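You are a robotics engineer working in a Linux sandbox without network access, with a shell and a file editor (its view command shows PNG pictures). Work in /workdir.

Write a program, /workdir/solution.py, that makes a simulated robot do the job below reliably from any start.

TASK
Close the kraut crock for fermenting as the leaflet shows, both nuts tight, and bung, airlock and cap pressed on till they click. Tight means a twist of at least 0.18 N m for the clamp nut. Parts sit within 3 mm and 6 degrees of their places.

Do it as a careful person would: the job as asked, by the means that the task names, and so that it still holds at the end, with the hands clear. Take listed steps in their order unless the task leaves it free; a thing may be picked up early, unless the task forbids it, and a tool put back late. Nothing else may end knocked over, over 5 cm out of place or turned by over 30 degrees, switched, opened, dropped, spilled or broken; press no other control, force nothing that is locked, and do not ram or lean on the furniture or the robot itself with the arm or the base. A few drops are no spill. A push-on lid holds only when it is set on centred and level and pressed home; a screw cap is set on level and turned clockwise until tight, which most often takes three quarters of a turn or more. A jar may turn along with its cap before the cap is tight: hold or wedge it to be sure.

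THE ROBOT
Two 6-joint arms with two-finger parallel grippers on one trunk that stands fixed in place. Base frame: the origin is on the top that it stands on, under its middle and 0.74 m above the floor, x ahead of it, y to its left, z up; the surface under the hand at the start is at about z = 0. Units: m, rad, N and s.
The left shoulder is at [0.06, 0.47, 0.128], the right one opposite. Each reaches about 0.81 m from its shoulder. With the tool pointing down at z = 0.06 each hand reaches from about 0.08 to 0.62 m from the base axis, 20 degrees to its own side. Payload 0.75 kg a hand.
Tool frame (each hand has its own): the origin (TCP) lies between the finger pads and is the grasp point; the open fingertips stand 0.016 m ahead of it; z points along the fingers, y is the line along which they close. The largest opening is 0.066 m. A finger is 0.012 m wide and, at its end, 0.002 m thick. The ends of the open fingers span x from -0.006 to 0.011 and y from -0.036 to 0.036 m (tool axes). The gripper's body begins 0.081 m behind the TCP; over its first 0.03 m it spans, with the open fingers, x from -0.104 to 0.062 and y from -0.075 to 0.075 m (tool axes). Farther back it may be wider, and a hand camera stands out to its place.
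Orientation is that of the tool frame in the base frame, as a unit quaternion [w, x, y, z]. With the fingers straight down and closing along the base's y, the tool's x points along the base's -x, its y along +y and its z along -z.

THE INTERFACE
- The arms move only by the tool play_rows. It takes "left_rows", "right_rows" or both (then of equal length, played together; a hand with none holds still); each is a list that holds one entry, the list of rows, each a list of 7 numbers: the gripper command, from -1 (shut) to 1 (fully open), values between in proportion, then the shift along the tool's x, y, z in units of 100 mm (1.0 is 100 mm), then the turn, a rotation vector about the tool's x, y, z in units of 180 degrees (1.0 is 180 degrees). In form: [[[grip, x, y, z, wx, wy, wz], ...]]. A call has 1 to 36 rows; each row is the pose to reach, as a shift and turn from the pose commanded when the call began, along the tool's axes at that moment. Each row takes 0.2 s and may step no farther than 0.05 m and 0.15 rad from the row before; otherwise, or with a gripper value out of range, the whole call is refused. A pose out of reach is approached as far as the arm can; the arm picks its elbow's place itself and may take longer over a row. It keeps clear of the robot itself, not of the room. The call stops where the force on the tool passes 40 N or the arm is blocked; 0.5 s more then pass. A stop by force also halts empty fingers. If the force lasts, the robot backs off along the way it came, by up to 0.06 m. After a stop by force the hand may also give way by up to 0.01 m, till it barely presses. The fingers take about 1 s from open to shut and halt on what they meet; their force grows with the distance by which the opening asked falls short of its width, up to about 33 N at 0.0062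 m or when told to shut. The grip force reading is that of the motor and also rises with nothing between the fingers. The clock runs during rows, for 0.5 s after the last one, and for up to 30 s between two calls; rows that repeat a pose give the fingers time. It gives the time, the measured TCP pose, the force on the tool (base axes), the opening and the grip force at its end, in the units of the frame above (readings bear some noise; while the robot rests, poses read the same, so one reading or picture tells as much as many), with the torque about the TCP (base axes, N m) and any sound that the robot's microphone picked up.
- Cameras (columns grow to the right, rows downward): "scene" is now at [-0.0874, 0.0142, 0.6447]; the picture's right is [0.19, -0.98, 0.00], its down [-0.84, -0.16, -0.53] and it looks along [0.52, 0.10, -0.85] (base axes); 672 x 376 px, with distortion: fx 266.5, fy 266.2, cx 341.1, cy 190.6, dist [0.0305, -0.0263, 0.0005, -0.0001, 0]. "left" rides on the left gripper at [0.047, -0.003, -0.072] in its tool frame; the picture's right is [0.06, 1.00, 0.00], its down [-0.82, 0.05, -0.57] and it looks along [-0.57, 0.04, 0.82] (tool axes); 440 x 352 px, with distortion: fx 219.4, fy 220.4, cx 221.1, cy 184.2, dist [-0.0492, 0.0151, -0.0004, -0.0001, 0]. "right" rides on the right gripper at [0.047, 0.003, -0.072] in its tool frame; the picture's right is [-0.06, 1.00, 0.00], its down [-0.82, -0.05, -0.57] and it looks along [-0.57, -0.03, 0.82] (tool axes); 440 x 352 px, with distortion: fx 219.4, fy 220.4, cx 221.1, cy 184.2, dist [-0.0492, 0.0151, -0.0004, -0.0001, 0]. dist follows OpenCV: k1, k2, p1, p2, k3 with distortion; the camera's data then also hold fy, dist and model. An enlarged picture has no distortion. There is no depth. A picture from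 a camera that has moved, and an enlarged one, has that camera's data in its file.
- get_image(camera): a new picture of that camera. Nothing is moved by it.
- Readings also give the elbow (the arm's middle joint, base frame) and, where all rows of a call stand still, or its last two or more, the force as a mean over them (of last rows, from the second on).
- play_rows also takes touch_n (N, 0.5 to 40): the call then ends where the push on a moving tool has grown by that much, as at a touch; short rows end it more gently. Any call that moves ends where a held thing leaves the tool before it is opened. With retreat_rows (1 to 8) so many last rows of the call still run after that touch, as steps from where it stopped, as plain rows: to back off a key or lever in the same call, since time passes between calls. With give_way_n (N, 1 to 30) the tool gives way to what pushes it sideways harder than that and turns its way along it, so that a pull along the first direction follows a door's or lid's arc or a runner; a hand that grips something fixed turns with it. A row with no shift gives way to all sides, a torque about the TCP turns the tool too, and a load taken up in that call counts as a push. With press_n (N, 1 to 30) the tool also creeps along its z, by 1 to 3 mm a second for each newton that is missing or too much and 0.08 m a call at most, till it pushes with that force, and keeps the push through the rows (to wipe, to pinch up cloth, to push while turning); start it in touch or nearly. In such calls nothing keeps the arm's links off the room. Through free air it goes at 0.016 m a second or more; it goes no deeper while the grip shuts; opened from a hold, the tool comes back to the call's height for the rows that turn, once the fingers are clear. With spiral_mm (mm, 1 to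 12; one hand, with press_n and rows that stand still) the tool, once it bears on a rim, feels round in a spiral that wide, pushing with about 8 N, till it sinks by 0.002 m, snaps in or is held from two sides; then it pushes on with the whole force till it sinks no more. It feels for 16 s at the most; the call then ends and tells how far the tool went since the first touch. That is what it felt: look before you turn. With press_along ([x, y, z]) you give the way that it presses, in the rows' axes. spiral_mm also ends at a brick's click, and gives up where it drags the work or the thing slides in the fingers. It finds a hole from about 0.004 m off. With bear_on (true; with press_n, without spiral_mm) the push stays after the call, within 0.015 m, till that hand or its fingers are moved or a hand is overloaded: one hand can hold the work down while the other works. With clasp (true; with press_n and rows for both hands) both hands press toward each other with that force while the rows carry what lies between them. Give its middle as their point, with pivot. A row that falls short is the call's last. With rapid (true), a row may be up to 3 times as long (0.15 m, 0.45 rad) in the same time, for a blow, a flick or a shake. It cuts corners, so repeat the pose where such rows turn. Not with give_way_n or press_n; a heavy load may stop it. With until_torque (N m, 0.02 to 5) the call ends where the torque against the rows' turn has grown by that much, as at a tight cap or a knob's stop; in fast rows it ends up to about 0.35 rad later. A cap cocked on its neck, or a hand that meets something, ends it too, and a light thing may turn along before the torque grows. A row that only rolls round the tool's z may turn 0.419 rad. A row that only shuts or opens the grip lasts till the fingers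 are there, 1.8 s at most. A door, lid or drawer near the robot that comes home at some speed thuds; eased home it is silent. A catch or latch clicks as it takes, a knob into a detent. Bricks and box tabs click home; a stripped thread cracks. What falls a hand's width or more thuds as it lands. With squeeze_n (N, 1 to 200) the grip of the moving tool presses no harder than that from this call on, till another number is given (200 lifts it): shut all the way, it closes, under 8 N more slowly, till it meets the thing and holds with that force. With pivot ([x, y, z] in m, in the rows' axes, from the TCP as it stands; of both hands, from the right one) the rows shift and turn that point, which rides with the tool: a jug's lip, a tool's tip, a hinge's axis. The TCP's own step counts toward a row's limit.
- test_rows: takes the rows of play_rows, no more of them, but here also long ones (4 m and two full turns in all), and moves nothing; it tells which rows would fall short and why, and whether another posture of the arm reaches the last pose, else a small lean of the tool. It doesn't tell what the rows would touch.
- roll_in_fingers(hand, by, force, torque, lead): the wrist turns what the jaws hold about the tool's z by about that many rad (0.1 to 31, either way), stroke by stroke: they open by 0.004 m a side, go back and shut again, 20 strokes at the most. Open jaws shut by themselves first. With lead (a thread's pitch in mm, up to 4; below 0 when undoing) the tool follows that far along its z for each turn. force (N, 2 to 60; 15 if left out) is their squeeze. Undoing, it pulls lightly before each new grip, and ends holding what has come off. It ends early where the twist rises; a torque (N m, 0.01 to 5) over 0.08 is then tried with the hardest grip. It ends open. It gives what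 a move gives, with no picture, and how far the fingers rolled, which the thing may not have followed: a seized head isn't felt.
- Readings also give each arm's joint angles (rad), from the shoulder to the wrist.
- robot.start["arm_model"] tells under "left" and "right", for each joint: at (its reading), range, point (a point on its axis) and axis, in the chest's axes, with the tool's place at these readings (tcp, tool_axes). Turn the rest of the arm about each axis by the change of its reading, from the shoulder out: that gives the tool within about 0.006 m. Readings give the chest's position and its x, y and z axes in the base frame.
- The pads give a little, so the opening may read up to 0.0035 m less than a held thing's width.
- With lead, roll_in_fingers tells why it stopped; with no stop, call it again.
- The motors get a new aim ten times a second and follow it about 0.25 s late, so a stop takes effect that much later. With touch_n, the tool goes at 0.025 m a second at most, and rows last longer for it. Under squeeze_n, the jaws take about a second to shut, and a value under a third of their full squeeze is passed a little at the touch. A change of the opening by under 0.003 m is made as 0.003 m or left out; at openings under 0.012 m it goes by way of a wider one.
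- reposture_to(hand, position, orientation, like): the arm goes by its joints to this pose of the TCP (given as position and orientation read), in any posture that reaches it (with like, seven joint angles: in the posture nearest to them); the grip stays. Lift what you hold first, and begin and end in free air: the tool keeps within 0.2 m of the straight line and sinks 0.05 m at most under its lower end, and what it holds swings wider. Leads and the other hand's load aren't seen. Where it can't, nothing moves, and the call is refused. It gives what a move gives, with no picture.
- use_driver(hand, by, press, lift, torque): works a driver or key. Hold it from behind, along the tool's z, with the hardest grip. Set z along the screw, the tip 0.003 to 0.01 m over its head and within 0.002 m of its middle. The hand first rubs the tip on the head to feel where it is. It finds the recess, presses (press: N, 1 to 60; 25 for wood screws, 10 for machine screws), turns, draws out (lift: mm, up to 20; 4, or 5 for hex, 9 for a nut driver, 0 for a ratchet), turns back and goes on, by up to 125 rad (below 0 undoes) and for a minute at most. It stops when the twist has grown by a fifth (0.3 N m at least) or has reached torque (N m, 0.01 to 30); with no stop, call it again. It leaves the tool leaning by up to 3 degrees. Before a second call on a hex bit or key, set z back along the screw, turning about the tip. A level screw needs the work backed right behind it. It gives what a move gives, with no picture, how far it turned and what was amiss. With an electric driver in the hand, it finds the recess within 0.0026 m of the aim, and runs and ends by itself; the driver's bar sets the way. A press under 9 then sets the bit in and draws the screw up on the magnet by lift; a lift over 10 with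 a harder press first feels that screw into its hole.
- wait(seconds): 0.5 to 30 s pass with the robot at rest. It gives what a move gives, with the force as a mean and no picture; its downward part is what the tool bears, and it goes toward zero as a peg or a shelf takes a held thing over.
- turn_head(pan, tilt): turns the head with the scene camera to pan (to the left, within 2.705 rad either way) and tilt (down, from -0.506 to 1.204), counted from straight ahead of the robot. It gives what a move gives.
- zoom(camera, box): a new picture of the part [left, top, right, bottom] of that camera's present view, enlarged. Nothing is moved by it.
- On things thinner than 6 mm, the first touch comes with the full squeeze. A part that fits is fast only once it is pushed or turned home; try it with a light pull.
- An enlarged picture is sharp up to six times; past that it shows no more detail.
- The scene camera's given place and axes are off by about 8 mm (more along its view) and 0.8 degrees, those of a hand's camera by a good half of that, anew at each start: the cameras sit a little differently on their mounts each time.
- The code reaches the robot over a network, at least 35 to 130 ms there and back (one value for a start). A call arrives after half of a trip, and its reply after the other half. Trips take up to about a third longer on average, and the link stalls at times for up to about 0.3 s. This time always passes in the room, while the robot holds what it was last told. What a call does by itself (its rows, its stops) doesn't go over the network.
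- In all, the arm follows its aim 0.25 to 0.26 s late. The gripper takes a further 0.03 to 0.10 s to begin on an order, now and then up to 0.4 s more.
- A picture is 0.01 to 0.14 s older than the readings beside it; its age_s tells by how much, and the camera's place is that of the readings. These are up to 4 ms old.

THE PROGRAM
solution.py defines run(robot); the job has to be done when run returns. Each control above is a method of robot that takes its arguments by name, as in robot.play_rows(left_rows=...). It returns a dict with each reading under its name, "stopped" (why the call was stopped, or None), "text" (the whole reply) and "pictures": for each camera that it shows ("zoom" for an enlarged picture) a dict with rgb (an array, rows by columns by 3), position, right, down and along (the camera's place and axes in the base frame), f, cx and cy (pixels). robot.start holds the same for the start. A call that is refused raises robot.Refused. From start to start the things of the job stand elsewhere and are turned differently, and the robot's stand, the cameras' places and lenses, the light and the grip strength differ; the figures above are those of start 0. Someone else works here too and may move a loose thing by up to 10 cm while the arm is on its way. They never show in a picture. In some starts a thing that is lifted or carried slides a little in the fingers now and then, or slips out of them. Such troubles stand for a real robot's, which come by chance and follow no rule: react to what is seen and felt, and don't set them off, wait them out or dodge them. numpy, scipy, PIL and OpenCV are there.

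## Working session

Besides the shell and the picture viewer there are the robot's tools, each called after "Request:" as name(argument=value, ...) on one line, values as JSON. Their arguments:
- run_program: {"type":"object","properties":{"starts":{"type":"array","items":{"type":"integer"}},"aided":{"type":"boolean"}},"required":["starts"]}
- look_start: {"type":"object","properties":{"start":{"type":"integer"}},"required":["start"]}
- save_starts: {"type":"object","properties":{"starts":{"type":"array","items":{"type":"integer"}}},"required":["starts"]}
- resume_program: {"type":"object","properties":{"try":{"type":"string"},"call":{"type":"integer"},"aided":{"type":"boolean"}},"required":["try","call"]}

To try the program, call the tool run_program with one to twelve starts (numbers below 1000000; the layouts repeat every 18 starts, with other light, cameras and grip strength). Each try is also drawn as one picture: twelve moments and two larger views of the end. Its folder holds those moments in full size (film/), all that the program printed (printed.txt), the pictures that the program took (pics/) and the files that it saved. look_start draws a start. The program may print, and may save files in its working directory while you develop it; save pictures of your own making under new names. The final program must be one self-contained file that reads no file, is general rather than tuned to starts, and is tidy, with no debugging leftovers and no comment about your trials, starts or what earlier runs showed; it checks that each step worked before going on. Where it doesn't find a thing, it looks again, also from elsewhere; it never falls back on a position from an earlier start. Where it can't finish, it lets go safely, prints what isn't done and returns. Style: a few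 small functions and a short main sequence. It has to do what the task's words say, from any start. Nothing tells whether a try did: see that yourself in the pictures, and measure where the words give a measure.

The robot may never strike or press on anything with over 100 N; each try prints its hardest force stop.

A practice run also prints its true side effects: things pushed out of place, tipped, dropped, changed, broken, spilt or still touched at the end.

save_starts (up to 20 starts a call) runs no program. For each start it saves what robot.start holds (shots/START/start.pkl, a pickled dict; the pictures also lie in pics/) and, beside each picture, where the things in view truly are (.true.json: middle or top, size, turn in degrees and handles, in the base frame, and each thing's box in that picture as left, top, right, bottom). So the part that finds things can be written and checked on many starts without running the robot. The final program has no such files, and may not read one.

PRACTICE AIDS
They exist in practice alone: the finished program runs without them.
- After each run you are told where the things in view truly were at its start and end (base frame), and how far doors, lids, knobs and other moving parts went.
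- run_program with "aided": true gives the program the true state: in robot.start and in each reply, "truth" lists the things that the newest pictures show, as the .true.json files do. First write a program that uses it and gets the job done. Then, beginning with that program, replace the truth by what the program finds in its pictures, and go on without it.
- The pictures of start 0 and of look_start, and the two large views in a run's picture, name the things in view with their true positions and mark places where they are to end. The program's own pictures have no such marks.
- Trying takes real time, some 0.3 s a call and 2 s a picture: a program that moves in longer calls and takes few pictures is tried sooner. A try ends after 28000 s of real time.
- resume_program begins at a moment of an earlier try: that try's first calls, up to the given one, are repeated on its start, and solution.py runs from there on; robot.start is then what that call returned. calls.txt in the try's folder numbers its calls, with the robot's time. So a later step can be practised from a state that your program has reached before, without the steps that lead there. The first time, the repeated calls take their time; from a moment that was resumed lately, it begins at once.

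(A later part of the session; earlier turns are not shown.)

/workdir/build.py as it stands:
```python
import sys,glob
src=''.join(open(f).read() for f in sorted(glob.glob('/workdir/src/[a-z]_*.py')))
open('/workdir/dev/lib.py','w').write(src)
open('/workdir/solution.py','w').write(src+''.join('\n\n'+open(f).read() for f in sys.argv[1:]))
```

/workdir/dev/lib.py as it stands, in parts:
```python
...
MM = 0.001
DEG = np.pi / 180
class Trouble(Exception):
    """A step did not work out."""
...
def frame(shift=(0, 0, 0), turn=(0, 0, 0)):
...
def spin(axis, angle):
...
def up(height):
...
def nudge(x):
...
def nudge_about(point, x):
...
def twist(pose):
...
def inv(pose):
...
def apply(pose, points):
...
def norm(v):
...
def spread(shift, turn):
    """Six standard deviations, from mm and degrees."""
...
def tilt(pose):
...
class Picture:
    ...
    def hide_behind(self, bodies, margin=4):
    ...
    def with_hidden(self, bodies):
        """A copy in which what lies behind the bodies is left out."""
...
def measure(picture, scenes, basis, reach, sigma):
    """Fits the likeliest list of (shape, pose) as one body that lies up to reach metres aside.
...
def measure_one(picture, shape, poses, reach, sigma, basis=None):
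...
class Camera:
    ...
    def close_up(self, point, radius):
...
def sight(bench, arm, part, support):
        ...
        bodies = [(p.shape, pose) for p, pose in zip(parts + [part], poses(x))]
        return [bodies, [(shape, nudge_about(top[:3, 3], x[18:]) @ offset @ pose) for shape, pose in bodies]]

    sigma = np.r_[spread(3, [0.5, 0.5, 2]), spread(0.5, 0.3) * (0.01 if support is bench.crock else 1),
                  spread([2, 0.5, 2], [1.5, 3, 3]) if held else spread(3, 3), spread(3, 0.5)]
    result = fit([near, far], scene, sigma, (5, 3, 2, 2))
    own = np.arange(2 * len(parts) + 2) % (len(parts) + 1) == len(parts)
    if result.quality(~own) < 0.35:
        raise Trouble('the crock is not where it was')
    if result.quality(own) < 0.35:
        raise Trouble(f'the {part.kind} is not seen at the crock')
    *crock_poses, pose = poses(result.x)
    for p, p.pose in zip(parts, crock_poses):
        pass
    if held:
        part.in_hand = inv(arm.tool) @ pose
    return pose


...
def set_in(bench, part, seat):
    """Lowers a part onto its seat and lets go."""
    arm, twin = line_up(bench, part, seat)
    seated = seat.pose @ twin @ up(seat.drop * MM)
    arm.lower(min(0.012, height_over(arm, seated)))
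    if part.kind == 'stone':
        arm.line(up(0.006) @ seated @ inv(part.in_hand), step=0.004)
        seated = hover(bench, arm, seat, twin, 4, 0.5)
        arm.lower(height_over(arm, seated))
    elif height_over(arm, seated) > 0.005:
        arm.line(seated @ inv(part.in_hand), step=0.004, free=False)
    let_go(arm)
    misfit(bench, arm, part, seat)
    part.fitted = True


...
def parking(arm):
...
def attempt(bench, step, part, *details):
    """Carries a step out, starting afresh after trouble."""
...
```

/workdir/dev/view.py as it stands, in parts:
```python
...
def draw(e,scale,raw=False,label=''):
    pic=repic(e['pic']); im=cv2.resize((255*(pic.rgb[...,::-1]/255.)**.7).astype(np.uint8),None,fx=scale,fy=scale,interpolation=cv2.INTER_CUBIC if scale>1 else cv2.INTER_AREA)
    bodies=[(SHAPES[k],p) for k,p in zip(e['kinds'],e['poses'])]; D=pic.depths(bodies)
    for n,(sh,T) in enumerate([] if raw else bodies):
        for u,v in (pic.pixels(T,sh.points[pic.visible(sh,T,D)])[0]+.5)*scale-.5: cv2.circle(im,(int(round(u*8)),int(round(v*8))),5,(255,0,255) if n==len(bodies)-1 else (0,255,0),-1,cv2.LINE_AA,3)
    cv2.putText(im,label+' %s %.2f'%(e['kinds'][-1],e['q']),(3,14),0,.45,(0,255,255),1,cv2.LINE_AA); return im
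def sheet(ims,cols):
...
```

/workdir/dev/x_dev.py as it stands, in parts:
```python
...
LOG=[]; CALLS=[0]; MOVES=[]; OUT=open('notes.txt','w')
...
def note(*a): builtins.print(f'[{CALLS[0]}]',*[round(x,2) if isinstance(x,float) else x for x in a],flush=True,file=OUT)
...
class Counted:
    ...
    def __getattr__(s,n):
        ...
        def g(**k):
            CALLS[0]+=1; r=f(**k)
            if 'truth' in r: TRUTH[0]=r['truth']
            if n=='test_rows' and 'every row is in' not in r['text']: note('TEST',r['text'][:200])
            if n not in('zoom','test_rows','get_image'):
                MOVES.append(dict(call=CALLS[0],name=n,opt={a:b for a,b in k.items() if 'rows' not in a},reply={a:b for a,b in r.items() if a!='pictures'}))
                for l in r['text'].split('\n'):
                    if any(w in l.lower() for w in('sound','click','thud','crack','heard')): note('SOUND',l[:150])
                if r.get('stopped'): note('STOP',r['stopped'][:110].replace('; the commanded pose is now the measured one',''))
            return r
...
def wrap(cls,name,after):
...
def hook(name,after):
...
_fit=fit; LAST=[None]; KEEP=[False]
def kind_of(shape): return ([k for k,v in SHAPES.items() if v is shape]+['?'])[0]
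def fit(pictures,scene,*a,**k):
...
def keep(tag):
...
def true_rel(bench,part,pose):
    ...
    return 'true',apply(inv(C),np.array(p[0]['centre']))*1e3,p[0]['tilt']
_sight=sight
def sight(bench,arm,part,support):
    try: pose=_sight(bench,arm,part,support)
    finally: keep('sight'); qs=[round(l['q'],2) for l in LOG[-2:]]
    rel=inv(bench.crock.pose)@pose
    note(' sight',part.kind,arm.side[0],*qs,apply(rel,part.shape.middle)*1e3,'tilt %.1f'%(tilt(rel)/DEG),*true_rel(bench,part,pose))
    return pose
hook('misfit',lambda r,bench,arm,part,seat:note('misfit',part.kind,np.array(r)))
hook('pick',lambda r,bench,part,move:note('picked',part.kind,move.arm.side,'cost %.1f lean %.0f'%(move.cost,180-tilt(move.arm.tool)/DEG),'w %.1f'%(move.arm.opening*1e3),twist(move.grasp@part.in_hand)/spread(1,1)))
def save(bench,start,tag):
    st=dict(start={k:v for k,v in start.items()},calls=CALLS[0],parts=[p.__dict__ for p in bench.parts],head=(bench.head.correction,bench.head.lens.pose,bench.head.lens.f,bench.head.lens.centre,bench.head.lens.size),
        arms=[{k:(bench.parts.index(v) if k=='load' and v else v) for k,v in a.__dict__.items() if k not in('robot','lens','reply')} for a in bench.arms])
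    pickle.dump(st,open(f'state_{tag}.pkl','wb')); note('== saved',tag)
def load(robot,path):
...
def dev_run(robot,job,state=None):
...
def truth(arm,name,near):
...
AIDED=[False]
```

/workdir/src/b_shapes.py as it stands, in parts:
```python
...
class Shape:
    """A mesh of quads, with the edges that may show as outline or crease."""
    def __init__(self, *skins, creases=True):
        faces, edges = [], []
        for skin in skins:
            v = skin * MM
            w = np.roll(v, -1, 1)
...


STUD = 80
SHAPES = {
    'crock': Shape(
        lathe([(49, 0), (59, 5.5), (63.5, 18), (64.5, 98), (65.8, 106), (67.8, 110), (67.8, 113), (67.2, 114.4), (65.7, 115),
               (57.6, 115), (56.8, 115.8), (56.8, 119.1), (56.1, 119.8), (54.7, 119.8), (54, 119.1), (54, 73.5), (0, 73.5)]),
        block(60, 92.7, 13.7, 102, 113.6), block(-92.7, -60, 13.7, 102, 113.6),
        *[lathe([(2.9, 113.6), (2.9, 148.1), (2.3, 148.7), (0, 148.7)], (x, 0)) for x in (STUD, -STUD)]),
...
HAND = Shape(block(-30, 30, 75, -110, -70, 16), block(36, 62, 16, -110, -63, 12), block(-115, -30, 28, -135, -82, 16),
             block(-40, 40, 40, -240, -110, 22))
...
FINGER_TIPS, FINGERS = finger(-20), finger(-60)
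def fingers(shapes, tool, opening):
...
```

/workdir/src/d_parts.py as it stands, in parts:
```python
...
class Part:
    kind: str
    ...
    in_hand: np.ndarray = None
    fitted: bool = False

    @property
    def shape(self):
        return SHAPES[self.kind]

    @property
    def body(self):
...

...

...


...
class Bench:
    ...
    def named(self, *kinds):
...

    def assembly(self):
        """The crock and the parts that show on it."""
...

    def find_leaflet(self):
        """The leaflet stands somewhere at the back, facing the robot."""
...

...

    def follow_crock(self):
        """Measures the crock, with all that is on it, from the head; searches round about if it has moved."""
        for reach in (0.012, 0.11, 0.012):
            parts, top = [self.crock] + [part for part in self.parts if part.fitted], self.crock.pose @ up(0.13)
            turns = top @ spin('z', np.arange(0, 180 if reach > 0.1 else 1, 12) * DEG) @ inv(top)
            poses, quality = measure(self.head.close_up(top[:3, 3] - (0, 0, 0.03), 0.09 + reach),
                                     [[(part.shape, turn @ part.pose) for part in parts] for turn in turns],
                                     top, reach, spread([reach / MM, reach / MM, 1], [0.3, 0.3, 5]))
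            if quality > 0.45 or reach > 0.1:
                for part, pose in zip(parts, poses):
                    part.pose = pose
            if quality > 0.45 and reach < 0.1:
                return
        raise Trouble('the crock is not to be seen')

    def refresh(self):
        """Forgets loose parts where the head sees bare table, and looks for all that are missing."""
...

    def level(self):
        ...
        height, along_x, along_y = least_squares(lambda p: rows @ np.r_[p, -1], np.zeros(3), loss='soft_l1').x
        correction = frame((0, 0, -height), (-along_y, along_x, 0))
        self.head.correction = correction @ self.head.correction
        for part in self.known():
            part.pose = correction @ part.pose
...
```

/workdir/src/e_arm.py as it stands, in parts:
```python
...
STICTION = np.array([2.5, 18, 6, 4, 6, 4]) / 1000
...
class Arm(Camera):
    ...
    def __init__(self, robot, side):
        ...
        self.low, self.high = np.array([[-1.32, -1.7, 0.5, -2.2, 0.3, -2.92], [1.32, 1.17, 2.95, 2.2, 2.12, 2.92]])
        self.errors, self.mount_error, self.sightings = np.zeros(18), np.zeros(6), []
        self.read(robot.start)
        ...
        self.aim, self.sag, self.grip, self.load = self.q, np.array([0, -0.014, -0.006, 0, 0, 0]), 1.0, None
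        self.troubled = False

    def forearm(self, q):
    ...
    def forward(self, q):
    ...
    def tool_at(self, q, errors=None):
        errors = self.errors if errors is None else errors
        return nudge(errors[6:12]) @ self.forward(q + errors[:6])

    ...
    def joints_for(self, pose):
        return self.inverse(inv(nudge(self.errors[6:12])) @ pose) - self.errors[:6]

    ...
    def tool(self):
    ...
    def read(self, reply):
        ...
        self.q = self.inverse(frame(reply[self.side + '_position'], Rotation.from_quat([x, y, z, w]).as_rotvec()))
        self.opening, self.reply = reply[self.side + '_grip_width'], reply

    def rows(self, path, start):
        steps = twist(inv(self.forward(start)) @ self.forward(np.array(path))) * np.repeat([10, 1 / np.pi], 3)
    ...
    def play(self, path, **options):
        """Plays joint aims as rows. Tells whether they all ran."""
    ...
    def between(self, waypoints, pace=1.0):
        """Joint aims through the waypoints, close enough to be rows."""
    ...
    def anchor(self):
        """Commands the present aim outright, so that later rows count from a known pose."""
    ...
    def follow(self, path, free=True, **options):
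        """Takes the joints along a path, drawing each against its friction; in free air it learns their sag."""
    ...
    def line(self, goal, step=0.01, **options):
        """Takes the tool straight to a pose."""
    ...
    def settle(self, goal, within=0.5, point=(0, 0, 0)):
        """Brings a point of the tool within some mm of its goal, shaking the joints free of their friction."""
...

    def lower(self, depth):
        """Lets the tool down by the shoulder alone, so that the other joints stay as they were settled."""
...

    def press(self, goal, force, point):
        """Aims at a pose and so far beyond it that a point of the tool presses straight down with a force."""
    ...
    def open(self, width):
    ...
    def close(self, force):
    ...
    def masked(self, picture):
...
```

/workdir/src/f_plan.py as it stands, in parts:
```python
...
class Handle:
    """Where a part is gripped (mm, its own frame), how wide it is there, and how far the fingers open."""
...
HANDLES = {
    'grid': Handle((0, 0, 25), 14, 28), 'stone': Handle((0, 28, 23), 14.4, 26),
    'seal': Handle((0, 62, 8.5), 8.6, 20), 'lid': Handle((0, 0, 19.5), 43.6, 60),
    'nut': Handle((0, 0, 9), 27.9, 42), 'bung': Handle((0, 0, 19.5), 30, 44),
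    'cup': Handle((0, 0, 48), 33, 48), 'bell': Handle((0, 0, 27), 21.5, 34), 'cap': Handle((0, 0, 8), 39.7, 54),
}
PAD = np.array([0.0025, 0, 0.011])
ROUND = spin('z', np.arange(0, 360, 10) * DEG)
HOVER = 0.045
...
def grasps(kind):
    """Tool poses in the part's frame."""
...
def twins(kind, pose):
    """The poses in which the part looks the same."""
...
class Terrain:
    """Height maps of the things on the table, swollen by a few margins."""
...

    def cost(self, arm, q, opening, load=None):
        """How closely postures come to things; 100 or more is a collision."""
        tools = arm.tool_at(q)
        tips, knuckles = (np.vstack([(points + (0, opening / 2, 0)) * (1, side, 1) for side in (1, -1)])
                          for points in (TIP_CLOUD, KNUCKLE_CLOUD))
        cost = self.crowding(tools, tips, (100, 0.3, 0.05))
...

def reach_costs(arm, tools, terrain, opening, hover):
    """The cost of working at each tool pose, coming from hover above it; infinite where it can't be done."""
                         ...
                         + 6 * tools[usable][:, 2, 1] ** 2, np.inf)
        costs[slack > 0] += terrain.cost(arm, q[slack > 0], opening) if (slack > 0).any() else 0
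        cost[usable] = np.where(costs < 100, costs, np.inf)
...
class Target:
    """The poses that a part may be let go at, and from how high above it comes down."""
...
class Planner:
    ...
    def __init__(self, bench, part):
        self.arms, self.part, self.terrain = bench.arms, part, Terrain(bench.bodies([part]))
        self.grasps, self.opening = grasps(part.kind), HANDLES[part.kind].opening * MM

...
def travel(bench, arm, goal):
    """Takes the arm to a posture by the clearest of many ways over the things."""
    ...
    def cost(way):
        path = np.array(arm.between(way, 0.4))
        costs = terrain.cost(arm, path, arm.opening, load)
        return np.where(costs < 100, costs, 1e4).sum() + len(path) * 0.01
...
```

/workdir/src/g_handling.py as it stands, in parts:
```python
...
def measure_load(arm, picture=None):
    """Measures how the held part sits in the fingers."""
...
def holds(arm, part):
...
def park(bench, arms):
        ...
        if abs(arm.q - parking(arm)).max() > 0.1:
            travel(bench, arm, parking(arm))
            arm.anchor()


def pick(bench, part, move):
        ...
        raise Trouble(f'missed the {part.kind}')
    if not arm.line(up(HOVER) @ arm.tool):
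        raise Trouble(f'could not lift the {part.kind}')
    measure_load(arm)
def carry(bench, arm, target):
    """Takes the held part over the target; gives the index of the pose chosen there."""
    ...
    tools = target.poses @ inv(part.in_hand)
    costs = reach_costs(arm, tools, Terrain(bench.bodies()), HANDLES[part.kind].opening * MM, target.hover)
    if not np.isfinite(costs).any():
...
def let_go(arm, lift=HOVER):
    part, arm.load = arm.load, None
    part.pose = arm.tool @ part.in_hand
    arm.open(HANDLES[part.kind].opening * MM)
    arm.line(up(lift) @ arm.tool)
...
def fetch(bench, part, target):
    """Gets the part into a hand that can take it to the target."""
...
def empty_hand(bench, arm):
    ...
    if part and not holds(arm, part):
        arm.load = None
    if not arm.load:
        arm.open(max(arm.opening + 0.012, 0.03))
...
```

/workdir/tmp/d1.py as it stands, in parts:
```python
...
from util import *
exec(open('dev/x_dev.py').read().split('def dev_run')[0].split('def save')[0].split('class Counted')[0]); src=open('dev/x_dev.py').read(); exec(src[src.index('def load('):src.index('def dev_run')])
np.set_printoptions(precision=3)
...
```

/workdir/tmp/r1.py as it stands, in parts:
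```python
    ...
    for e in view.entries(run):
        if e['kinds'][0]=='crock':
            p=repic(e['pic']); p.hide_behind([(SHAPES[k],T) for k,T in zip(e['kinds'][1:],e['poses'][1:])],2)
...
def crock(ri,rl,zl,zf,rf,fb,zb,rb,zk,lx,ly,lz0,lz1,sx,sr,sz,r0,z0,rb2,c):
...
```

View /workdir/tmp/a.png

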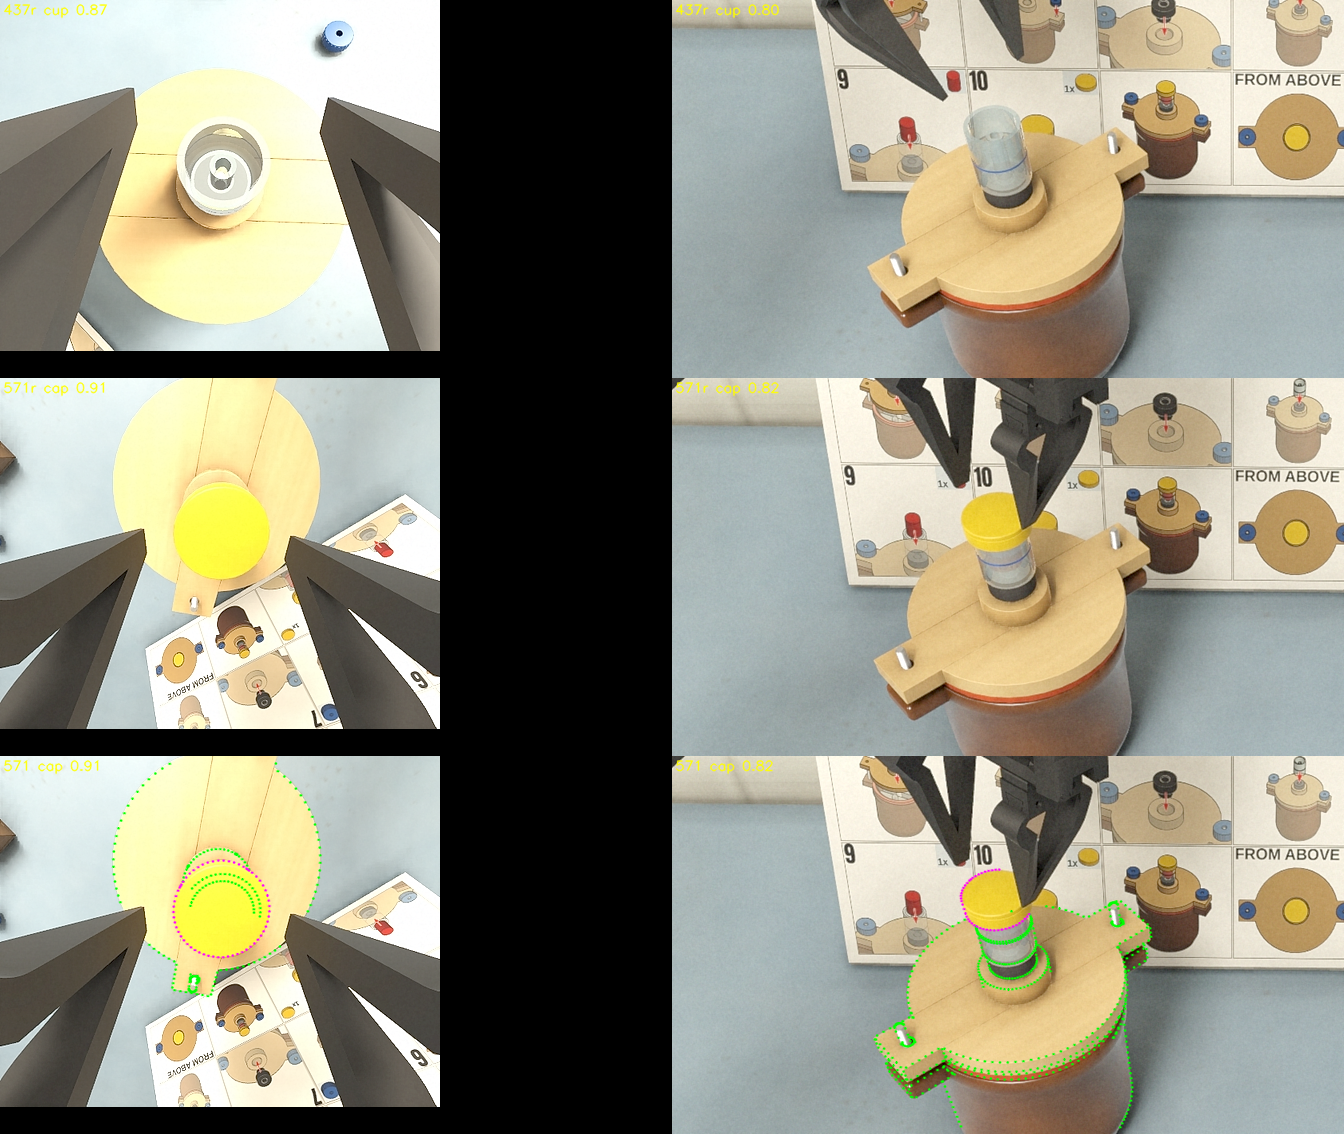

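View /workdir/runs/028_start10/film.png

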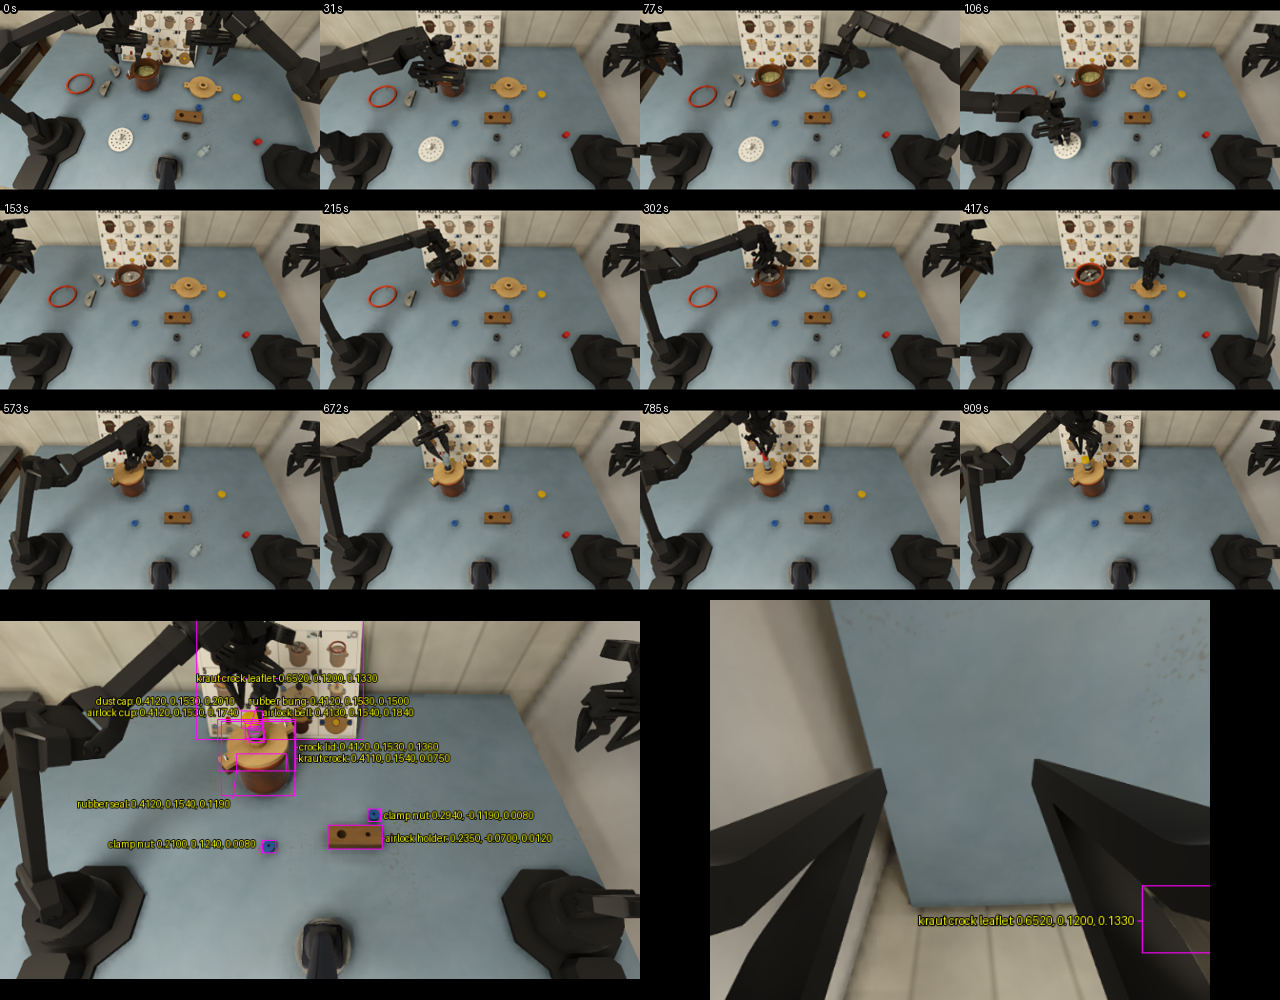

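```bash
cd /workdir
cat > src/h_fitting.py <<'E'
# ---------------------------------------------------------------- fitting parts

@dataclass
class Seat:
    """A place on another part. What goes there may touch from entry mm above it, and is let go drop mm above it."""
    on: Part
    offset: np.ndarray
    entry: float
    drop: float = 0.0

    @property
    def pose(self):
        return self.on.pose @ self.offset


def sight(bench, arm, part, seat):
    """Fits a part and the crock to close-ups from the hand and the head at once, and trims the arm to agree.

    Gives the poses of the part and of its seat.
    """
    held, parts = part is arm.load, bench.assembly(but=part)
    middle = apply(arm.tool @ part.in_hand if held else part.pose, part.shape.middle)
    top = apply(bench.crock.pose, np.array([0, 0, 0.13]))
    near = arm.masked(arm.close_up(middle, max(part.shape.radius, 0.06)))
    far = bench.head.close_up((middle + top) / 2, 0.09)
    far.hide_behind(fingers(FINGERS, arm.tool, arm.opening) + [(HAND, arm.tool)], 8)

    def shift(picture, bodies, reach=0.008):
        return measure(picture, [bodies], frame(top), reach, spread([8, 8, 0.1], [0.01, 0.01, 2]))[0][0] @ inv(bodies[0][1])

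    if held:
        measure_load(arm, near)
    pose = arm.tool @ part.in_hand if held else part.pose
    bench.move_crock(shift(far.with_hidden([(part.shape, pose)]), [p.body for p in parts]))
    if part.kind == 'lid':
        view = shift(near, [(part.shape, pose)]) @ inv(shift(far, [(part.shape, pose)]))
    else:
        view = shift(near.with_hidden([(part.shape, pose)]), [p.body for p in parts])
    if not held:
        pose = measure_one(near, part.shape, [view @ pose], 0.005, spread([3, 3, 1], 2))[0]
    basis = arm.tool @ frame(PAD) if held else frame(middle)

    def poses(x):
        """The view from the hand, the part in that view, and the poses of the crock's parts."""
        return [nudge_about(top, x[0]) @ view, basis @ nudge(x[1]) @ inv(basis) @ pose,
                *[nudge_about(top, x[2]) @ nudge_about(p.middle, y) @ p.pose for p, y in zip(parts, x[3:])]]

    def scene(x):
        view, pose, *others = poses(x.reshape(-1, 6))
        bodies = [(p.shape, pose) for p, pose in zip([part] + parts, [inv(view) @ pose] + others)]
        return [[(shape, view @ pose) for shape, pose in bodies], bodies]

    sigma = [spread([2, 2, 0.7], [0.4, 0.4, 1]), spread([2, 0.5, 1], [1.5, 3, 3]) if held else spread(3, 3),
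             spread([2, 2, 0.01], [0.01, 0.01, 1]), *[spread(0.5, 0.4) * (0.01 if p is bench.crock else 1) for p in parts]]
    result = fit([near, far], scene, np.ravel(sigma), (5, 3, 2, 2))
    own = np.arange(len(result.matched)) % (len(parts) + 1) == 0
    if result.quality(~own) < 0.4:
        raise Trouble('the crock is not where it was')
    if result.quality(own) < 0.4:
        raise Trouble(f'the {part.kind} is not seen at the crock')
    view, pose, *others = poses(result.x.reshape(-1, 6))
    if held:
        part.in_hand = inv(arm.tool) @ pose
    arm.trim = inv(view) @ arm.trim
    bench.move_crock(others[0] @ inv(bench.crock.pose))
    return inv(view) @ pose, others[parts.index(seat.on)] @ seat.offset


def misfit(part, pose, seated):
    """How far a pose lies aside from and above the seated one (mm), and how far it is turned (degrees)."""
    middle = frame(part.shape.middle)
    errors = twist(inv(twins(part.kind, seated) @ middle) @ pose @ middle) / spread(1, 1)
    error = errors[norm(errors[:, 3:]).argmin()]
    return norm(error[:2]), error[2], norm(error[3:] if part.kind in ('stone', 'lid') else error[3:5])


def hover(bench, arm, seat, twin, height, within):
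    """Brings the held part by sight to where it will be centred once lowered to a height (mm) over its seat."""
    part = arm.load
    for _ in range(3):
        pose, seated = sight(bench, arm, part, seat)
        goal = arm.swung(up(height * MM) @ seated @ twin @ inv(part.in_hand), 0.003)
        aside = norm((goal @ part.in_hand - pose)[:2, 3])
        arm.settle(goal, within, part.in_hand[:3, 3])
        if aside < 4 * within * MM:
            break
    return seated @ twin


def height_over(arm, seated):
    return (inv(seated) @ arm.tool @ arm.load.in_hand)[2, 3]


def enter(bench, part, seat):
    """Takes a part a little way into its seat. Gives the arm, the part's turn on the seat and its seated pose."""
    target = Target(twins(part.kind, seat.pose @ up(seat.drop * MM)), (seat.entry - seat.drop + 14) * MM, 2)
    arm = fetch(bench, part, target)
    twin = twins(part.kind, np.eye(4))[carry(bench, arm, target)]
    depth = max(seat.drop, seat.entry - 6)
    for _ in range(4):
        hover(bench, arm, seat, twin, seat.entry + 5, 2.5)
        seated = hover(bench, arm, seat, twin, seat.entry, 0.4)
        arm.lower(height_over(arm, seated) - depth * MM)
        pose, seated = sight(bench, arm, part, seat)
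        aside, above, turned = misfit(part, pose, seated)
        if above < (depth + seat.entry) / 2 and aside < 2.5 and turned < 5:
            return arm, twin, seated @ twin
        arm.line(up(0.012) @ arm.tool)
    raise Trouble(f'the {part.kind} does not go in')


def check_seated(bench, arm, part, seat, limits):
    """Looks at a part that has been let go; limits are those of its misfit."""
    part.pose = seat.pose
    try:
        part.pose, seated = sight(bench, arm, part, seat)
    except Trouble:
        part.pose = None
        raise
    part.fitted = all(np.less(misfit(part, part.pose, seated), limits))
    if not part.fitted:
        raise Trouble(f'the {part.kind} does not sit right')


def set_in(bench, part, seat, limits=(2.4, 2.5, 4)):
    """Lowers a part onto its seat and lets go."""
    arm, twin, seated = enter(bench, part, seat)
    if height_over(arm, seated) > (seat.drop + 8) * MM:
        loose = part.kind != 'lid'
        arm.line(up((seat.drop + 5 * loose) * MM) @ seated @ inv(part.in_hand), step=0.004, free=loose)
        if loose:
            seated = hover(bench, arm, seat, twin, seat.drop + 1, 0.5)
    arm.lower(height_over(arm, seated) - seat.drop * MM)
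    let_go(arm)
    check_seated(bench, arm, part, seat, limits)
    return arm


def press_home(arm, goal, point):
    """Presses ever harder until there is a click."""
    arm.heard.clear()
    for force in (0, 6, 10, 14, 18, 22, 25):
        if not arm.press(goal, force, point) or (force >= 14 and 'snap' in arm.heard):
            break
    arm.line(arm.tool, free=False)
    return 'snap' in arm.heard


def push_in(bench, part, seat):
    """Pushes a held part into its seat till it clicks."""
    arm, _, seated = enter(bench, part, seat)
    clicked = press_home(arm, seated @ inv(part.in_hand), part.in_hand[:3, 3])
    let_go(arm)
    check_seated(bench, arm, part, seat, (2.4, 2, 4))
    part.fitted = clicked
    if not clicked:
        raise Trouble(f'the {part.kind} did not click')


def press_on(bench, part, seat, opening):
    """Sets a part on its seat, and presses on its top with the fingertips till it clicks."""
    arm = set_in(bench, part, seat, (2.4, 7, 8))
    arm.open(opening * MM)
    goal, tip = arm.tool, np.array([3.2 - 5 * np.tanh(arm.tool[2, 0] / 0.05), 0, 16]) * MM
    goal[:3, 3] += apply(seat.pose, part.shape.middle * 2) - apply(goal, tip)
    arm.line(up(0.012) @ goal)
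    arm.settle(up(0.009) @ goal, 0.8, tip)
    clicked = press_home(arm, goal, tip)
    arm.line(up(HOVER) @ goal)
    check_seated(bench, arm, part, seat, (2.4, 2, 4))
    part.fitted = clicked
    if not clicked:
        raise Trouble(f'the {part.kind} did not click')


E
cat > src/i_nuts.py <<'E'
# ---------------------------------------------------------------- the nuts

TIGHT = 0.25
NUT_SEATED = 134.7
NUT_GRIP = up(0.0105)


def plan_stroke(bench, nut):
    """The arm and the tool poses, in the nut's frame, of the best clockwise stroke round it."""
    terrain, leans = Terrain(bench.bodies([nut])), np.arange(-45, 46, 5) * DEG
    pads = PAD * np.where(leans[:, None] == 0, (0, 1, 1), 1)
    tools = ROUND[::-1, None] @ NUT_GRIP @ spin('y', np.pi - leans) @ frame(-pads)
    costs = np.array([reach_costs(arm, nut.pose @ tools, terrain, HANDLES['nut'], 0.02) for arm in bench.arms])
    windows = (np.arange(36)[:, None] + np.arange(32)) % 36
    lengths = (costs - 3 * leans ** 2 < 1.2)[:, windows].cumprod(2).sum(2)
    if lengths.max() < 3:
        raise Trouble('no room to turn the nut')
    arm, first, lean = np.unravel_index(((lengths - 1) * np.exp(-abs(leans) / 0.35)).argmax(), lengths.shape)
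    return bench.arms[arm], tools[windows[first, :lengths[arm, first, lean]], lean]


def sweep(arm, axis, angle, rise, pace=1.1, **options):
    """Turns the hand about an upright axis; an upright hand only rolls. Tells whether it got all the way."""
    shares = np.linspace(0, 1, int(abs(angle) / 0.17) + 2)
    path = arm.joints_for(axis @ up(shares * rise) @ spin('z', shares * angle) @ inv(axis) @ arm.tool)
    if tilt(arm.tool) > np.pi - 0.06:
        path = arm.q + np.outer(shares, -angle * np.eye(6)[5])
    return arm.follow(arm.between(path, pace), free=False, **options)


def find_nut(bench, arm, nut, seat):
    """Measures how high the nut stands on its stud (mm)."""
    pose, seated = sight(bench, arm, nut, seat)
    aside, above, turned = misfit(nut, pose, seated)
    if aside > 2.5 or turned > 10:
        nut.pose, nut.fitted = pose, False
        raise Trouble('the nut is not on its stud')
    nut.pose = seated @ up(above * MM)
    return nut.pose[2, 3] / MM


def screw(bench, nut, seat, turns=np.inf):
    """Turns a nut clockwise, stroke by stroke, by some turns or until it is tight."""
    nut.pose = seat.pose @ up(nut.pose[2, 3] - seat.pose[2, 3])
    arm, stroke = plan_stroke(bench, nut)
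    handle, span, turned, stalls = HANDLES['nut'], (len(stroke) - 1) * 10 * DEG, 0, 0
    note('stroke', arm.side, len(stroke), 180 - tilt(stroke[0]) / DEG)
    arm.open(handle.opening * MM)
    travel(bench, arm, arm.joints_for(up(0.02) @ nut.pose @ stroke[0]))
    while turned < min(turns, 14) * 2 * np.pi and stalls < 2:
        height = find_nut(bench, arm, nut, seat)
        arm.settle(nut.pose @ stroke[0], 0.7, (inv(stroke[0]) @ NUT_GRIP)[:3, 3])
        arm.close(handle.force)
        if not holds(arm, nut):
            raise Trouble('missed the nut')
        start = arm.tool
        free = sweep(arm, nut.pose, -span, -span / 2 / np.pi * MM, 0.3 if stalls else 1.1, until_torque=TIGHT)
        turn = inv(nut.pose) @ arm.tool @ inv(start) @ nut.pose
        angle = (0.3 - np.arctan2(turn[1, 0], turn[0, 0])) % (2 * np.pi) - 0.3
        probe(arm, nut, height, angle, start)
        turned, stalls = turned + angle, 0 if free else stalls + 1
        arm.open(handle.opening * MM)
        sweep(arm, nut.pose, angle, 0)
    arm.line(up(0.025) @ arm.tool)
    if turns == np.inf and (stalls < 2 or height > NUT_SEATED + 2):
        raise Trouble('the nut does not get tight')


E
python3 - <<'E'
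import re
s=open('src/e_arm.py').read()
s=s.replace("        self.troubled = False\n","        self.troubled, self.trim = False, np.eye(4)\n")
s=s.replace("self.errors, self.mount_error, self.sightings = np.zeros(18), np.zeros(6), []","self.errors, self.mount_error, self.sightings, self.heard = np.zeros(18), np.zeros(6), [], []")
s=s.replace("return nudge(errors[6:12]) @ self.forward(q + errors[:6])","return self.trim @ nudge(errors[6:12]) @ self.forward(q + errors[:6])")
s=s.replace("inv(nudge(self.errors[6:12])) @ pose)","inv(self.trim @ nudge(self.errors[6:12])) @ pose)")
s=s.replace("reply[self.side + '_grip_width'], reply\n","reply[self.side + '_grip_width'], reply\n        self.heard += [sound for sound in ('pop', 'snap') if sound in str(reply.get('heard'))]\n")
a=s.index("    def lower(self"); b=s.index("    def press(self")
s=s[:a]+'''    def swung(self, pose, height):
        """The pose as the shoulder alone would lift it by a height."""
        return self.tool_at(self.joints_for(pose) - np.eye(6)[1] * height / norm((pose[:3, 3] - self.shoulder)[:2]))

    def lower(self, depth):
        """Lets the tool down by the shoulder alone, so that the other joints stay as they were settled."""
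        lever = norm((self.tool[:3, 3] - self.shoulder)[:2])
        goal = self.q[1] + depth / lever
        aim = goal + self.sag[1] + STICTION[1]
        while goal - self.q[1] > 0.0005 / lever and aim - self.q[1] - self.sag[1] < 2.6 * STICTION[1] + depth / lever:
            lifts = np.linspace(self.aim[1], aim, 3 + int(abs(aim - self.aim[1]) / 0.008))[1:]
            before = self.q[1]
            if not self.play([np.r_[self.aim[0], lift, self.aim[2:]] for lift in (*lifts, aim)]):
                return
            aim, depth = aim + max(goal - self.q[1], 0.004), (goal - self.q[1]) * lever

'''+s[b:]
s=s.replace("            before = self.q[1]\n","")
open('src/e_arm.py','w').write(s)

s=open('src/b_shapes.py').read()
s=s.replace("        faces, edges = [], []\n","        self.skins, faces, edges = skins, [], []\n")
open('src/b_shapes.py','w').write(s)

s=open('src/d_parts.py').read()
s=s.replace('''    fitted: bool = False

    @property
    def shape(self):
        return SHAPES[self.kind]
''','''    fitted: bool = False
    squashed: Shape = None

    @property
    def shape(self):
        return self.squashed or SHAPES[self.kind]
''')
a=s.index("    def assembly(self)"); b=s.index("    def find_leaflet")
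s=s[:a]+'''    def assembly(self, but=None):
        """The crock and the parts that show on it."""
        hidden = [but] + self.named('grid', 'stone') * self.named('lid')[0].fitted
        return [self.crock] + [part for part in self.parts if part.fitted and part not in hidden]

    def move_crock(self, motion):
        for part in self.parts:
            if part.fitted or part is self.crock:
                part.pose = motion @ part.pose

'''+s[b:]
a=s.index("    def follow_crock(self)"); b=s.index("    def refresh(self)")
s=s[:a]+'''    def follow_crock(self):
        """Measures the crock, with all that is on it, from the head; searches round about if it has moved."""
        for reach in (0.012, 0.11, 0.012):
            top = self.crock.pose @ up(0.13)
            turns = top @ spin('z', np.arange(0, 180 if reach > 0.1 else 1, 12) * DEG) @ inv(top)
            poses, quality = measure(self.head.close_up(top[:3, 3] - (0, 0, 0.03), 0.09 + reach),
                                     [[(part.shape, turn @ part.pose) for part in self.assembly()] for turn in turns],
                                     top, reach, spread([reach / MM, reach / MM, 0.01], [0.001, 0.001, 5]))
            if quality > 0.45 or reach > 0.1:
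                self.move_crock(poses[0] @ inv(self.crock.pose))
            if quality > 0.45 and reach < 0.1:
                return
        raise Trouble('the crock is not to be seen')

'''+s[b:]
s=s.replace('''        correction = frame((0, 0, -height), (-along_y, along_x, 0))
''','''        correction = frame((0, 0, -height), (-along_y, along_x, 0))
        correction = up(-apply(correction, self.crock.middle)[2] + self.crock.shape.middle[2]) @ correction
''') if 0 else s
open('src/d_parts.py','w').write(s)

s=open('src/f_plan.py').read()
s=s.replace('''    def cost(self, arm, q, opening, load=None):''','''    def cost(self, arm, q, openings, load=None):''')
s=s.replace('''np.vstack([(points + (0, opening / 2, 0)) * (1, side, 1) for side in (1, -1)])
                          for points in''','''np.vstack([(points + (0, opening / 2, 0)) * (1, side, 1) for side in (1, -1) for opening in openings])
                          for points in''')
s=s.replace("def reach_costs(arm, tools, terrain, opening, hover):","def reach_costs(arm, tools, terrain, handle, hover):")
s=s.replace("terrain.cost(arm, q[slack > 0], opening)","terrain.cost(arm, q[slack > 0], (handle.width * MM, handle.opening * MM))")
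s=s.replace("self.grasps, self.opening = grasps(part.kind), HANDLES[part.kind].opening * MM","self.grasps, self.handle = grasps(part.kind), HANDLES[part.kind]").replace("self.opening","self.handle")
s=s.replace("terrain.cost(arm, path, arm.opening, load)","terrain.cost(arm, path, [arm.opening], load)")
s=s.replace("'bung': Handle((0, 0, 19.5), 30, 44)","'bung': Handle((0, 0, 20), 30, 44, 12)").replace("Handle((0, 0, 27), 21.5, 34)","Handle((0, 0, 28.5), 21.5, 34)")
open('src/f_plan.py','w').write(s)

s=open('src/g_handling.py').read()
s=s.replace("Terrain(bench.bodies()), HANDLES[part.kind].opening * MM,","Terrain(bench.bodies()), HANDLES[part.kind],")
s=s.replace('''            travel(bench, arm, parking(arm))
            arm.anchor()
''','''            travel(bench, arm, parking(arm))
            arm.anchor()
        arm.trim = np.eye(4)
''')
s=s.replace('''    if not arm.line(up(HOVER) @ arm.tool):
''','''    if part.kind == 'bung':
        part.in_hand = max(twins(part.kind, part.in_hand), key=lambda pose: pose[1, 1])
        part.squashed = Shape(*[skin * (1, (arm.opening / MM + 0.5) / handle.width, 1) for skin in SHAPES['bung'].skins])
    if not arm.line(up(HOVER) @ arm.tool):
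''')
s=s.replace("    part.pose = arm.tool @ part.in_hand\n    arm.open","    part.pose, part.squashed = arm.tool @ part.in_hand, None\n    arm.open")
s=s.replace("        arm.load = None\n    if not arm.load","        arm.load = part.squashed = None\n    if not arm.load")
open('src/g_handling.py','w').write(s)

s=open('dev/x_dev.py').read()
a=s.index("_sight=sight"); b=s.index("hook('pick'")
s=s[:a]+'''_sight=sight
def sight(bench,arm,part,seat):
    try: pose,seated=_sight(bench,arm,part,seat)
    finally: keep('sight'); qs=[round(float(l['q']),2) for l in LOG[-2:]]
    rel=inv(bench.crock.pose)@pose
    note(' sight',part.kind,arm.side[0],*qs,apply(rel,part.shape.middle)*1e3,*true_rel(bench,part,pose),'mis',np.array(misfit(part,pose,seated)),'trim',(apply(arm.trim,pose[:3,3])-pose[:3,3])*1e3)
    return pose,seated
def probe(arm,nut,height,angle,start):
    r=arm.reply; s=arm.side; g=apply(inv(start),apply(nut.pose,NUT_GRIP[:3,3]))
    note('h %.1f turn %.0f'%(height,angle/DEG),'dev',(apply(arm.tool,g)-apply(start,g))*1e3,'M',r[s+'_moment'],'w',r[s+'_grip_width'],'lag6 %.0f'%((arm.aim-arm.q)[5]*1e3),truth(arm,'nut',nut.middle) if AIDED[0] else '')
def _pressed(r,a,goal,force,point): note('  press',force,(apply(a.tool,point)-apply(goal,point))*1e3,'Fz',a.reply[a.side+'_force'][2])
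wrap(Arm,'press',_pressed)
'''+s[b:]
s=s.replace("def kind_of(shape): return ([k for k,v in SHAPES.items() if v is shape]+['?'])[0]","def kind_of(shape): return ([k for k,v in SHAPES.items() if v is shape]+['bung'])[0]")
s=s.replace("if any(w in l.lower() for w in('sound','click','thud','crack','heard'))","if any(w in l.lower() for w in('sound','click','thud','crack','heard'))")
open('dev/x_dev.py','w').write(s)
s=open('dev/view.py').read()
s=s.replace("if n==len(bodies)-1 else","if n==0 else").replace("e['kinds'][-1]","e['kinds'][0]")
open('dev/view.py','w').write(s)
E
cat > dev/x_t.py <<'E'
def job(bench,save):
    c=bench.crock; z=lambda h:up(h*MM); st=bench.named('stone'); P=lambda k:bench.named(k)[0]; nu=bench.named('nut')
    studs=[Seat(c,frame((x*MM,0,.1405)),8.2) for x in(STUD,-STUD)]
    steps=[('grid',set_in,P('grid'),Seat(c,z(74.6),45.5)),('stone1',set_in,st[0],Seat(c,z(78.4),42)),
       ('stone2',set_in,st[1],Seat(c,z(78.4)@spin('z',np.pi),42)),('seal',set_in,P('seal'),Seat(c,z(115),5,2.5),(2,1.2,1.1)),('lid',set_in,P('lid'),Seat(c,z(123.3),25.4),(2.4,1.5,2)),
       ('nut1',set_in,nu[0],studs[0],(2,2,8)),('run1',screw,nu[0],studs[0],4),('nut2',set_in,nu[1],studs[1],(2,2,8)),('tight2',screw,nu[1],studs[1]),('tight1',screw,nu[0],studs[0]),('again2',screw,nu[1],studs[1]),
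       ('bung',press_on,P('bung'),Seat(P('lid'),z(14.5),11,4),16),('cup',push_in,P('cup'),Seat(P('bung'),z(6),17)),('bell',set_in,P('bell'),Seat(P('cup'),z(25),34,18),(2.8,2.5,6)),('cap',press_on,P('cap'),Seat(P('cup'),z(52),7,4),0)]
    for tag,*step in steps[[s[0] for s in steps].index(FROM):]:
        attempt(bench,*step); save(tag)
FROM='grid'
def run(robot): dev_run(robot,job)
E
grep -n "self.read(robot.start)" -B3 -A6 src/e_arm.py
```

```text
24-        self.crook = np.arccos((elbow - shoulder)[2] / self.upper) - model['at'][1]
25-        self.low, self.high = np.array([[-1.32, -1.7, 0.5, -2.2, 0.3, -2.92], [1.32, 1.17, 2.95, 2.2, 2.12, 2.92]])
26-        self.errors, self.mount_error, self.sightings, self.heard = np.zeros(18), np.zeros(6), [], []
27:        self.read(robot.start)
28-        self.lens = Picture(robot.start['pictures'][side], None)
29-        self.mount = inv(self.forward(self.q)) @ camera_pose(robot.start['pictures'][side])
30-        self.aim, self.sag, self.grip, self.load = self.q, np.array([0, -0.014, -0.006, 0, 0, 0]), 1.0, None
31-        self.troubled, self.trim = False, np.eye(4)
32-
33-    def forearm(self, q):
```

```bash
cd /workdir && python3 build.py dev/x_dev.py dev/x_t.py && python3 -c "import ast;ast.parse(open('solution.py').read())"
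```

```text
(no output)
```

Request:
run_program(starts=[5,7,14], aided=true)

```text
start 5: the program ran to its end; ended at 498 s after 323 calls; force stops 0; side effects: none; picture: runs/029_start5/film.png
truly, at the start (base frame, m): kraut crock middle [0.448, -0.029, 0.075], turned -152.0 degrees; pressing grid middle [0.196, 0.306, 0.019], turned -97.0 degrees; weight stone middle [0.247, 0.157, 0.016], turned 174.0 degrees; weight stone middle [0.511, 0.144, 0.016], turned -24.0 degrees; rubber seal middle [0.509, 0.304, 0.004], turned -89.0 degrees; crock lid middle [0.463, -0.34, 0.013], turned 81.0 degrees; airlock bell middle [0.23, -0.459, 0.015], turned -45.0 degrees; clamp nut middle [0.288, -0.129, 0.008], turned 90.0 degrees; clamp nut middle [0.274, -0.049, 0.008], turned -69.0 degrees; rubber bung middle [0.208, -0.235, 0.012], turned -151.0 degrees; airlock cup middle [0.363, -0.183, 0.017], turned 113.0 degrees; dust cap middle [0.142, -0.296, 0.006], turned 150.0 degrees; airlock holder middle [0.285, -0.22, 0.012], turned -90.0 degrees
truly, at the end (base frame, m): kraut crock middle [0.448, -0.029, 0.075], turned -152.0 degrees; pressing grid middle [0.449, -0.029, 0.094], turned -138.0 degrees; weight stone middle [0.247, 0.157, 0.016], turned 174.0 degrees; weight stone middle [0.434, -0.003, 0.094], turned 29.0 degrees; rubber seal middle [0.509, 0.304, 0.004], turned -89.0 degrees; crock lid middle [0.463, -0.34, 0.013], turned 81.0 degrees; airlock bell middle [0.23, -0.459, 0.015], turned -45.0 degrees; clamp nut middle [0.288, -0.129, 0.008], turned 90.0 degrees; clamp nut middle [0.274, -0.049, 0.008], turned -69.0 degrees; rubber bung middle [0.208, -0.235, 0.012], turned -151.0 degrees; airlock cup middle [0.363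, -0.183, 0.017], turned 113.0 degrees; dust cap middle [0.142, -0.296, 0.006], turned 150.0 degrees; airlock holder middle [0.285, -0.22, 0.012], turned -90.0 degrees
EXC Trouble('gave up on the stone')

start 7: the program ran to its end; ended at 1881 s after 1069 calls; force stops 1, the hardest at 40 N; side effects: none; picture: runs/029_start7/film.png
truly, at the start (base frame, m): kraut crock middle [0.372, 0.152, 0.075], turned -1.0 degrees; pressing grid middle [0.184, 0.326, 0.019], turned -66.0 degrees; weight stone middle [0.329, 0.32, 0.016], turned -54.0 degrees; weight stone middle [0.421, 0.366, 0.016], turned 77.0 degrees; rubber seal middle [0.303, 0.554, 0.004], turned -64.0 degrees; crock lid middle [0.37, -0.151, 0.013], turned -86.0 degrees; airlock bell middle [0.124, -0.326, 0.015], turned 85.0 degrees; clamp nut middle [0.16, 0.029, 0.008], turned -18.0 degrees; clamp nut middle [0.194, 0.158, 0.008], turned -134.0 degrees; rubber bung middle [0.484, -0.12, 0.012], turned -7.0 degrees; airlock cup middle [0.415, 0.023, 0.017], turned -171.0 degrees; dust cap middle [0.149, -0.193, 0.006], turned -138.0 degrees; airlock holder middle [0.235, -0.07, 0.012], turned -90.0 degrees; kraut crock leaflet middle [0.644, 0.1, 0.133], turned -90.0 degrees
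truly, at the end (base frame, m): kraut crock middle [0.371, 0.152, 0.075], turned 2.0 degrees; pressing grid middle [0.372, 0.152, 0.094], turned -54.0 degrees; weight stone middle [0.371, 0.181, 0.094], turned 2.0 degrees; weight stone middle [0.373, 0.123, 0.094], turned -178.0 degrees; rubber seal middle [0.372, 0.152, 0.119], turned -122.0 degrees; crock lid middle [0.372, 0.151, 0.136], turned 2.0 degrees; airlock bell middle [0.124, -0.326, 0.015], turned 85.0 degrees; clamp nut middle [0.291, 0.15, 0.142], turned -154.0 degrees; clamp nut middle [0.451, 0.155, 0.142], turned -32.0 degrees; rubber bung middle [0.372, 0.151, 0.149], turned -17.0 degrees; airlock cup middle [0.373, 0.15, 0.19], turned 11.0 degrees; dust cap middle [0.149, -0.193, 0.006], turned -138.0 degrees; kraut crock leaflet middle [0.644, 0.1, 0.133], turned -90.0 degrees; airlock holder middle [0.235, -0.07, 0.012], turned -90.0 degrees
EXC Trouble('gave up on the cup')

start 14: the program ran to its end; ended at 645 s after 426 calls; force stops 0; side effects: none; picture: runs/029_start14/film.png
truly, at the start (base frame, m): kraut crock middle [0.37, -0.04, 0.075], turned 20.0 degrees; pressing grid middle [0.092, 0.17, 0.019], turned -104.0 degrees; weight stone middle [0.289, 0.126, 0.016], turned -59.0 degrees; weight stone middle [0.432, 0.128, 0.016], turned -97.0 degrees; rubber seal middle [0.228, 0.386, 0.004], turned 71.0 degrees; crock lid middle [0.343, -0.31, 0.013], turned -108.0 degrees; airlock bell middle [-0.003, -0.298, 0.015], turned -44.0 degrees; clamp nut middle [0.202, 0.051, 0.008], turned -102.0 degrees; clamp nut middle [0.026, -0.248, 0.008], turned -35.0 degrees; rubber bung middle [0.16, -0.005, 0.012], turned 58.0 degrees; airlock cup middle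 [0.106, -0.19, 0.017], turned 179.0 degrees; dust cap middle [0.112, -0.325, 0.006], turned 119.0 degrees; airlock holder middle [0.185, -0.17, 0.012], turned -90.0 degrees; kraut crock leaflet middle [0.597, -0.018, 0.133], turned -90.0 degrees
truly, at the end (base frame, m): kraut crock middle [0.37, -0.04, 0.075], turned 20.0 degrees; pressing grid middle [0.371, -0.04, 0.094], turned -3.0 degrees; weight stone middle [0.376, -0.071, 0.094], turned -165.0 degrees; weight stone middle [0.361, -0.013, 0.094], turned 21.0 degrees; rubber seal middle [0.228, 0.386, 0.004], turned 71.0 degrees; crock lid middle [0.343, -0.31, 0.013], turned -108.0 degrees; airlock bell middle [-0.003, -0.298, 0.015], turned -44.0 degrees; clamp nut middle [0.202, 0.051, 0.008], turned -102.0 degrees; clamp nut middle [0.026, -0.248, 0.008], turned -35.0 degrees; rubber bung middle [0.16, -0.005, 0.012], turned 58.0 degrees; airlock cup middle [0.106, -0.19, 0.017], turned 179.0 degrees; dust cap middle [0.112, -0.325, 0.006], turned 119.0 degrees; airlock holder middle [0.185, -0.17, 0.012], turned -90.0 degrees
EXC Trouble('gave up on the stone')
```

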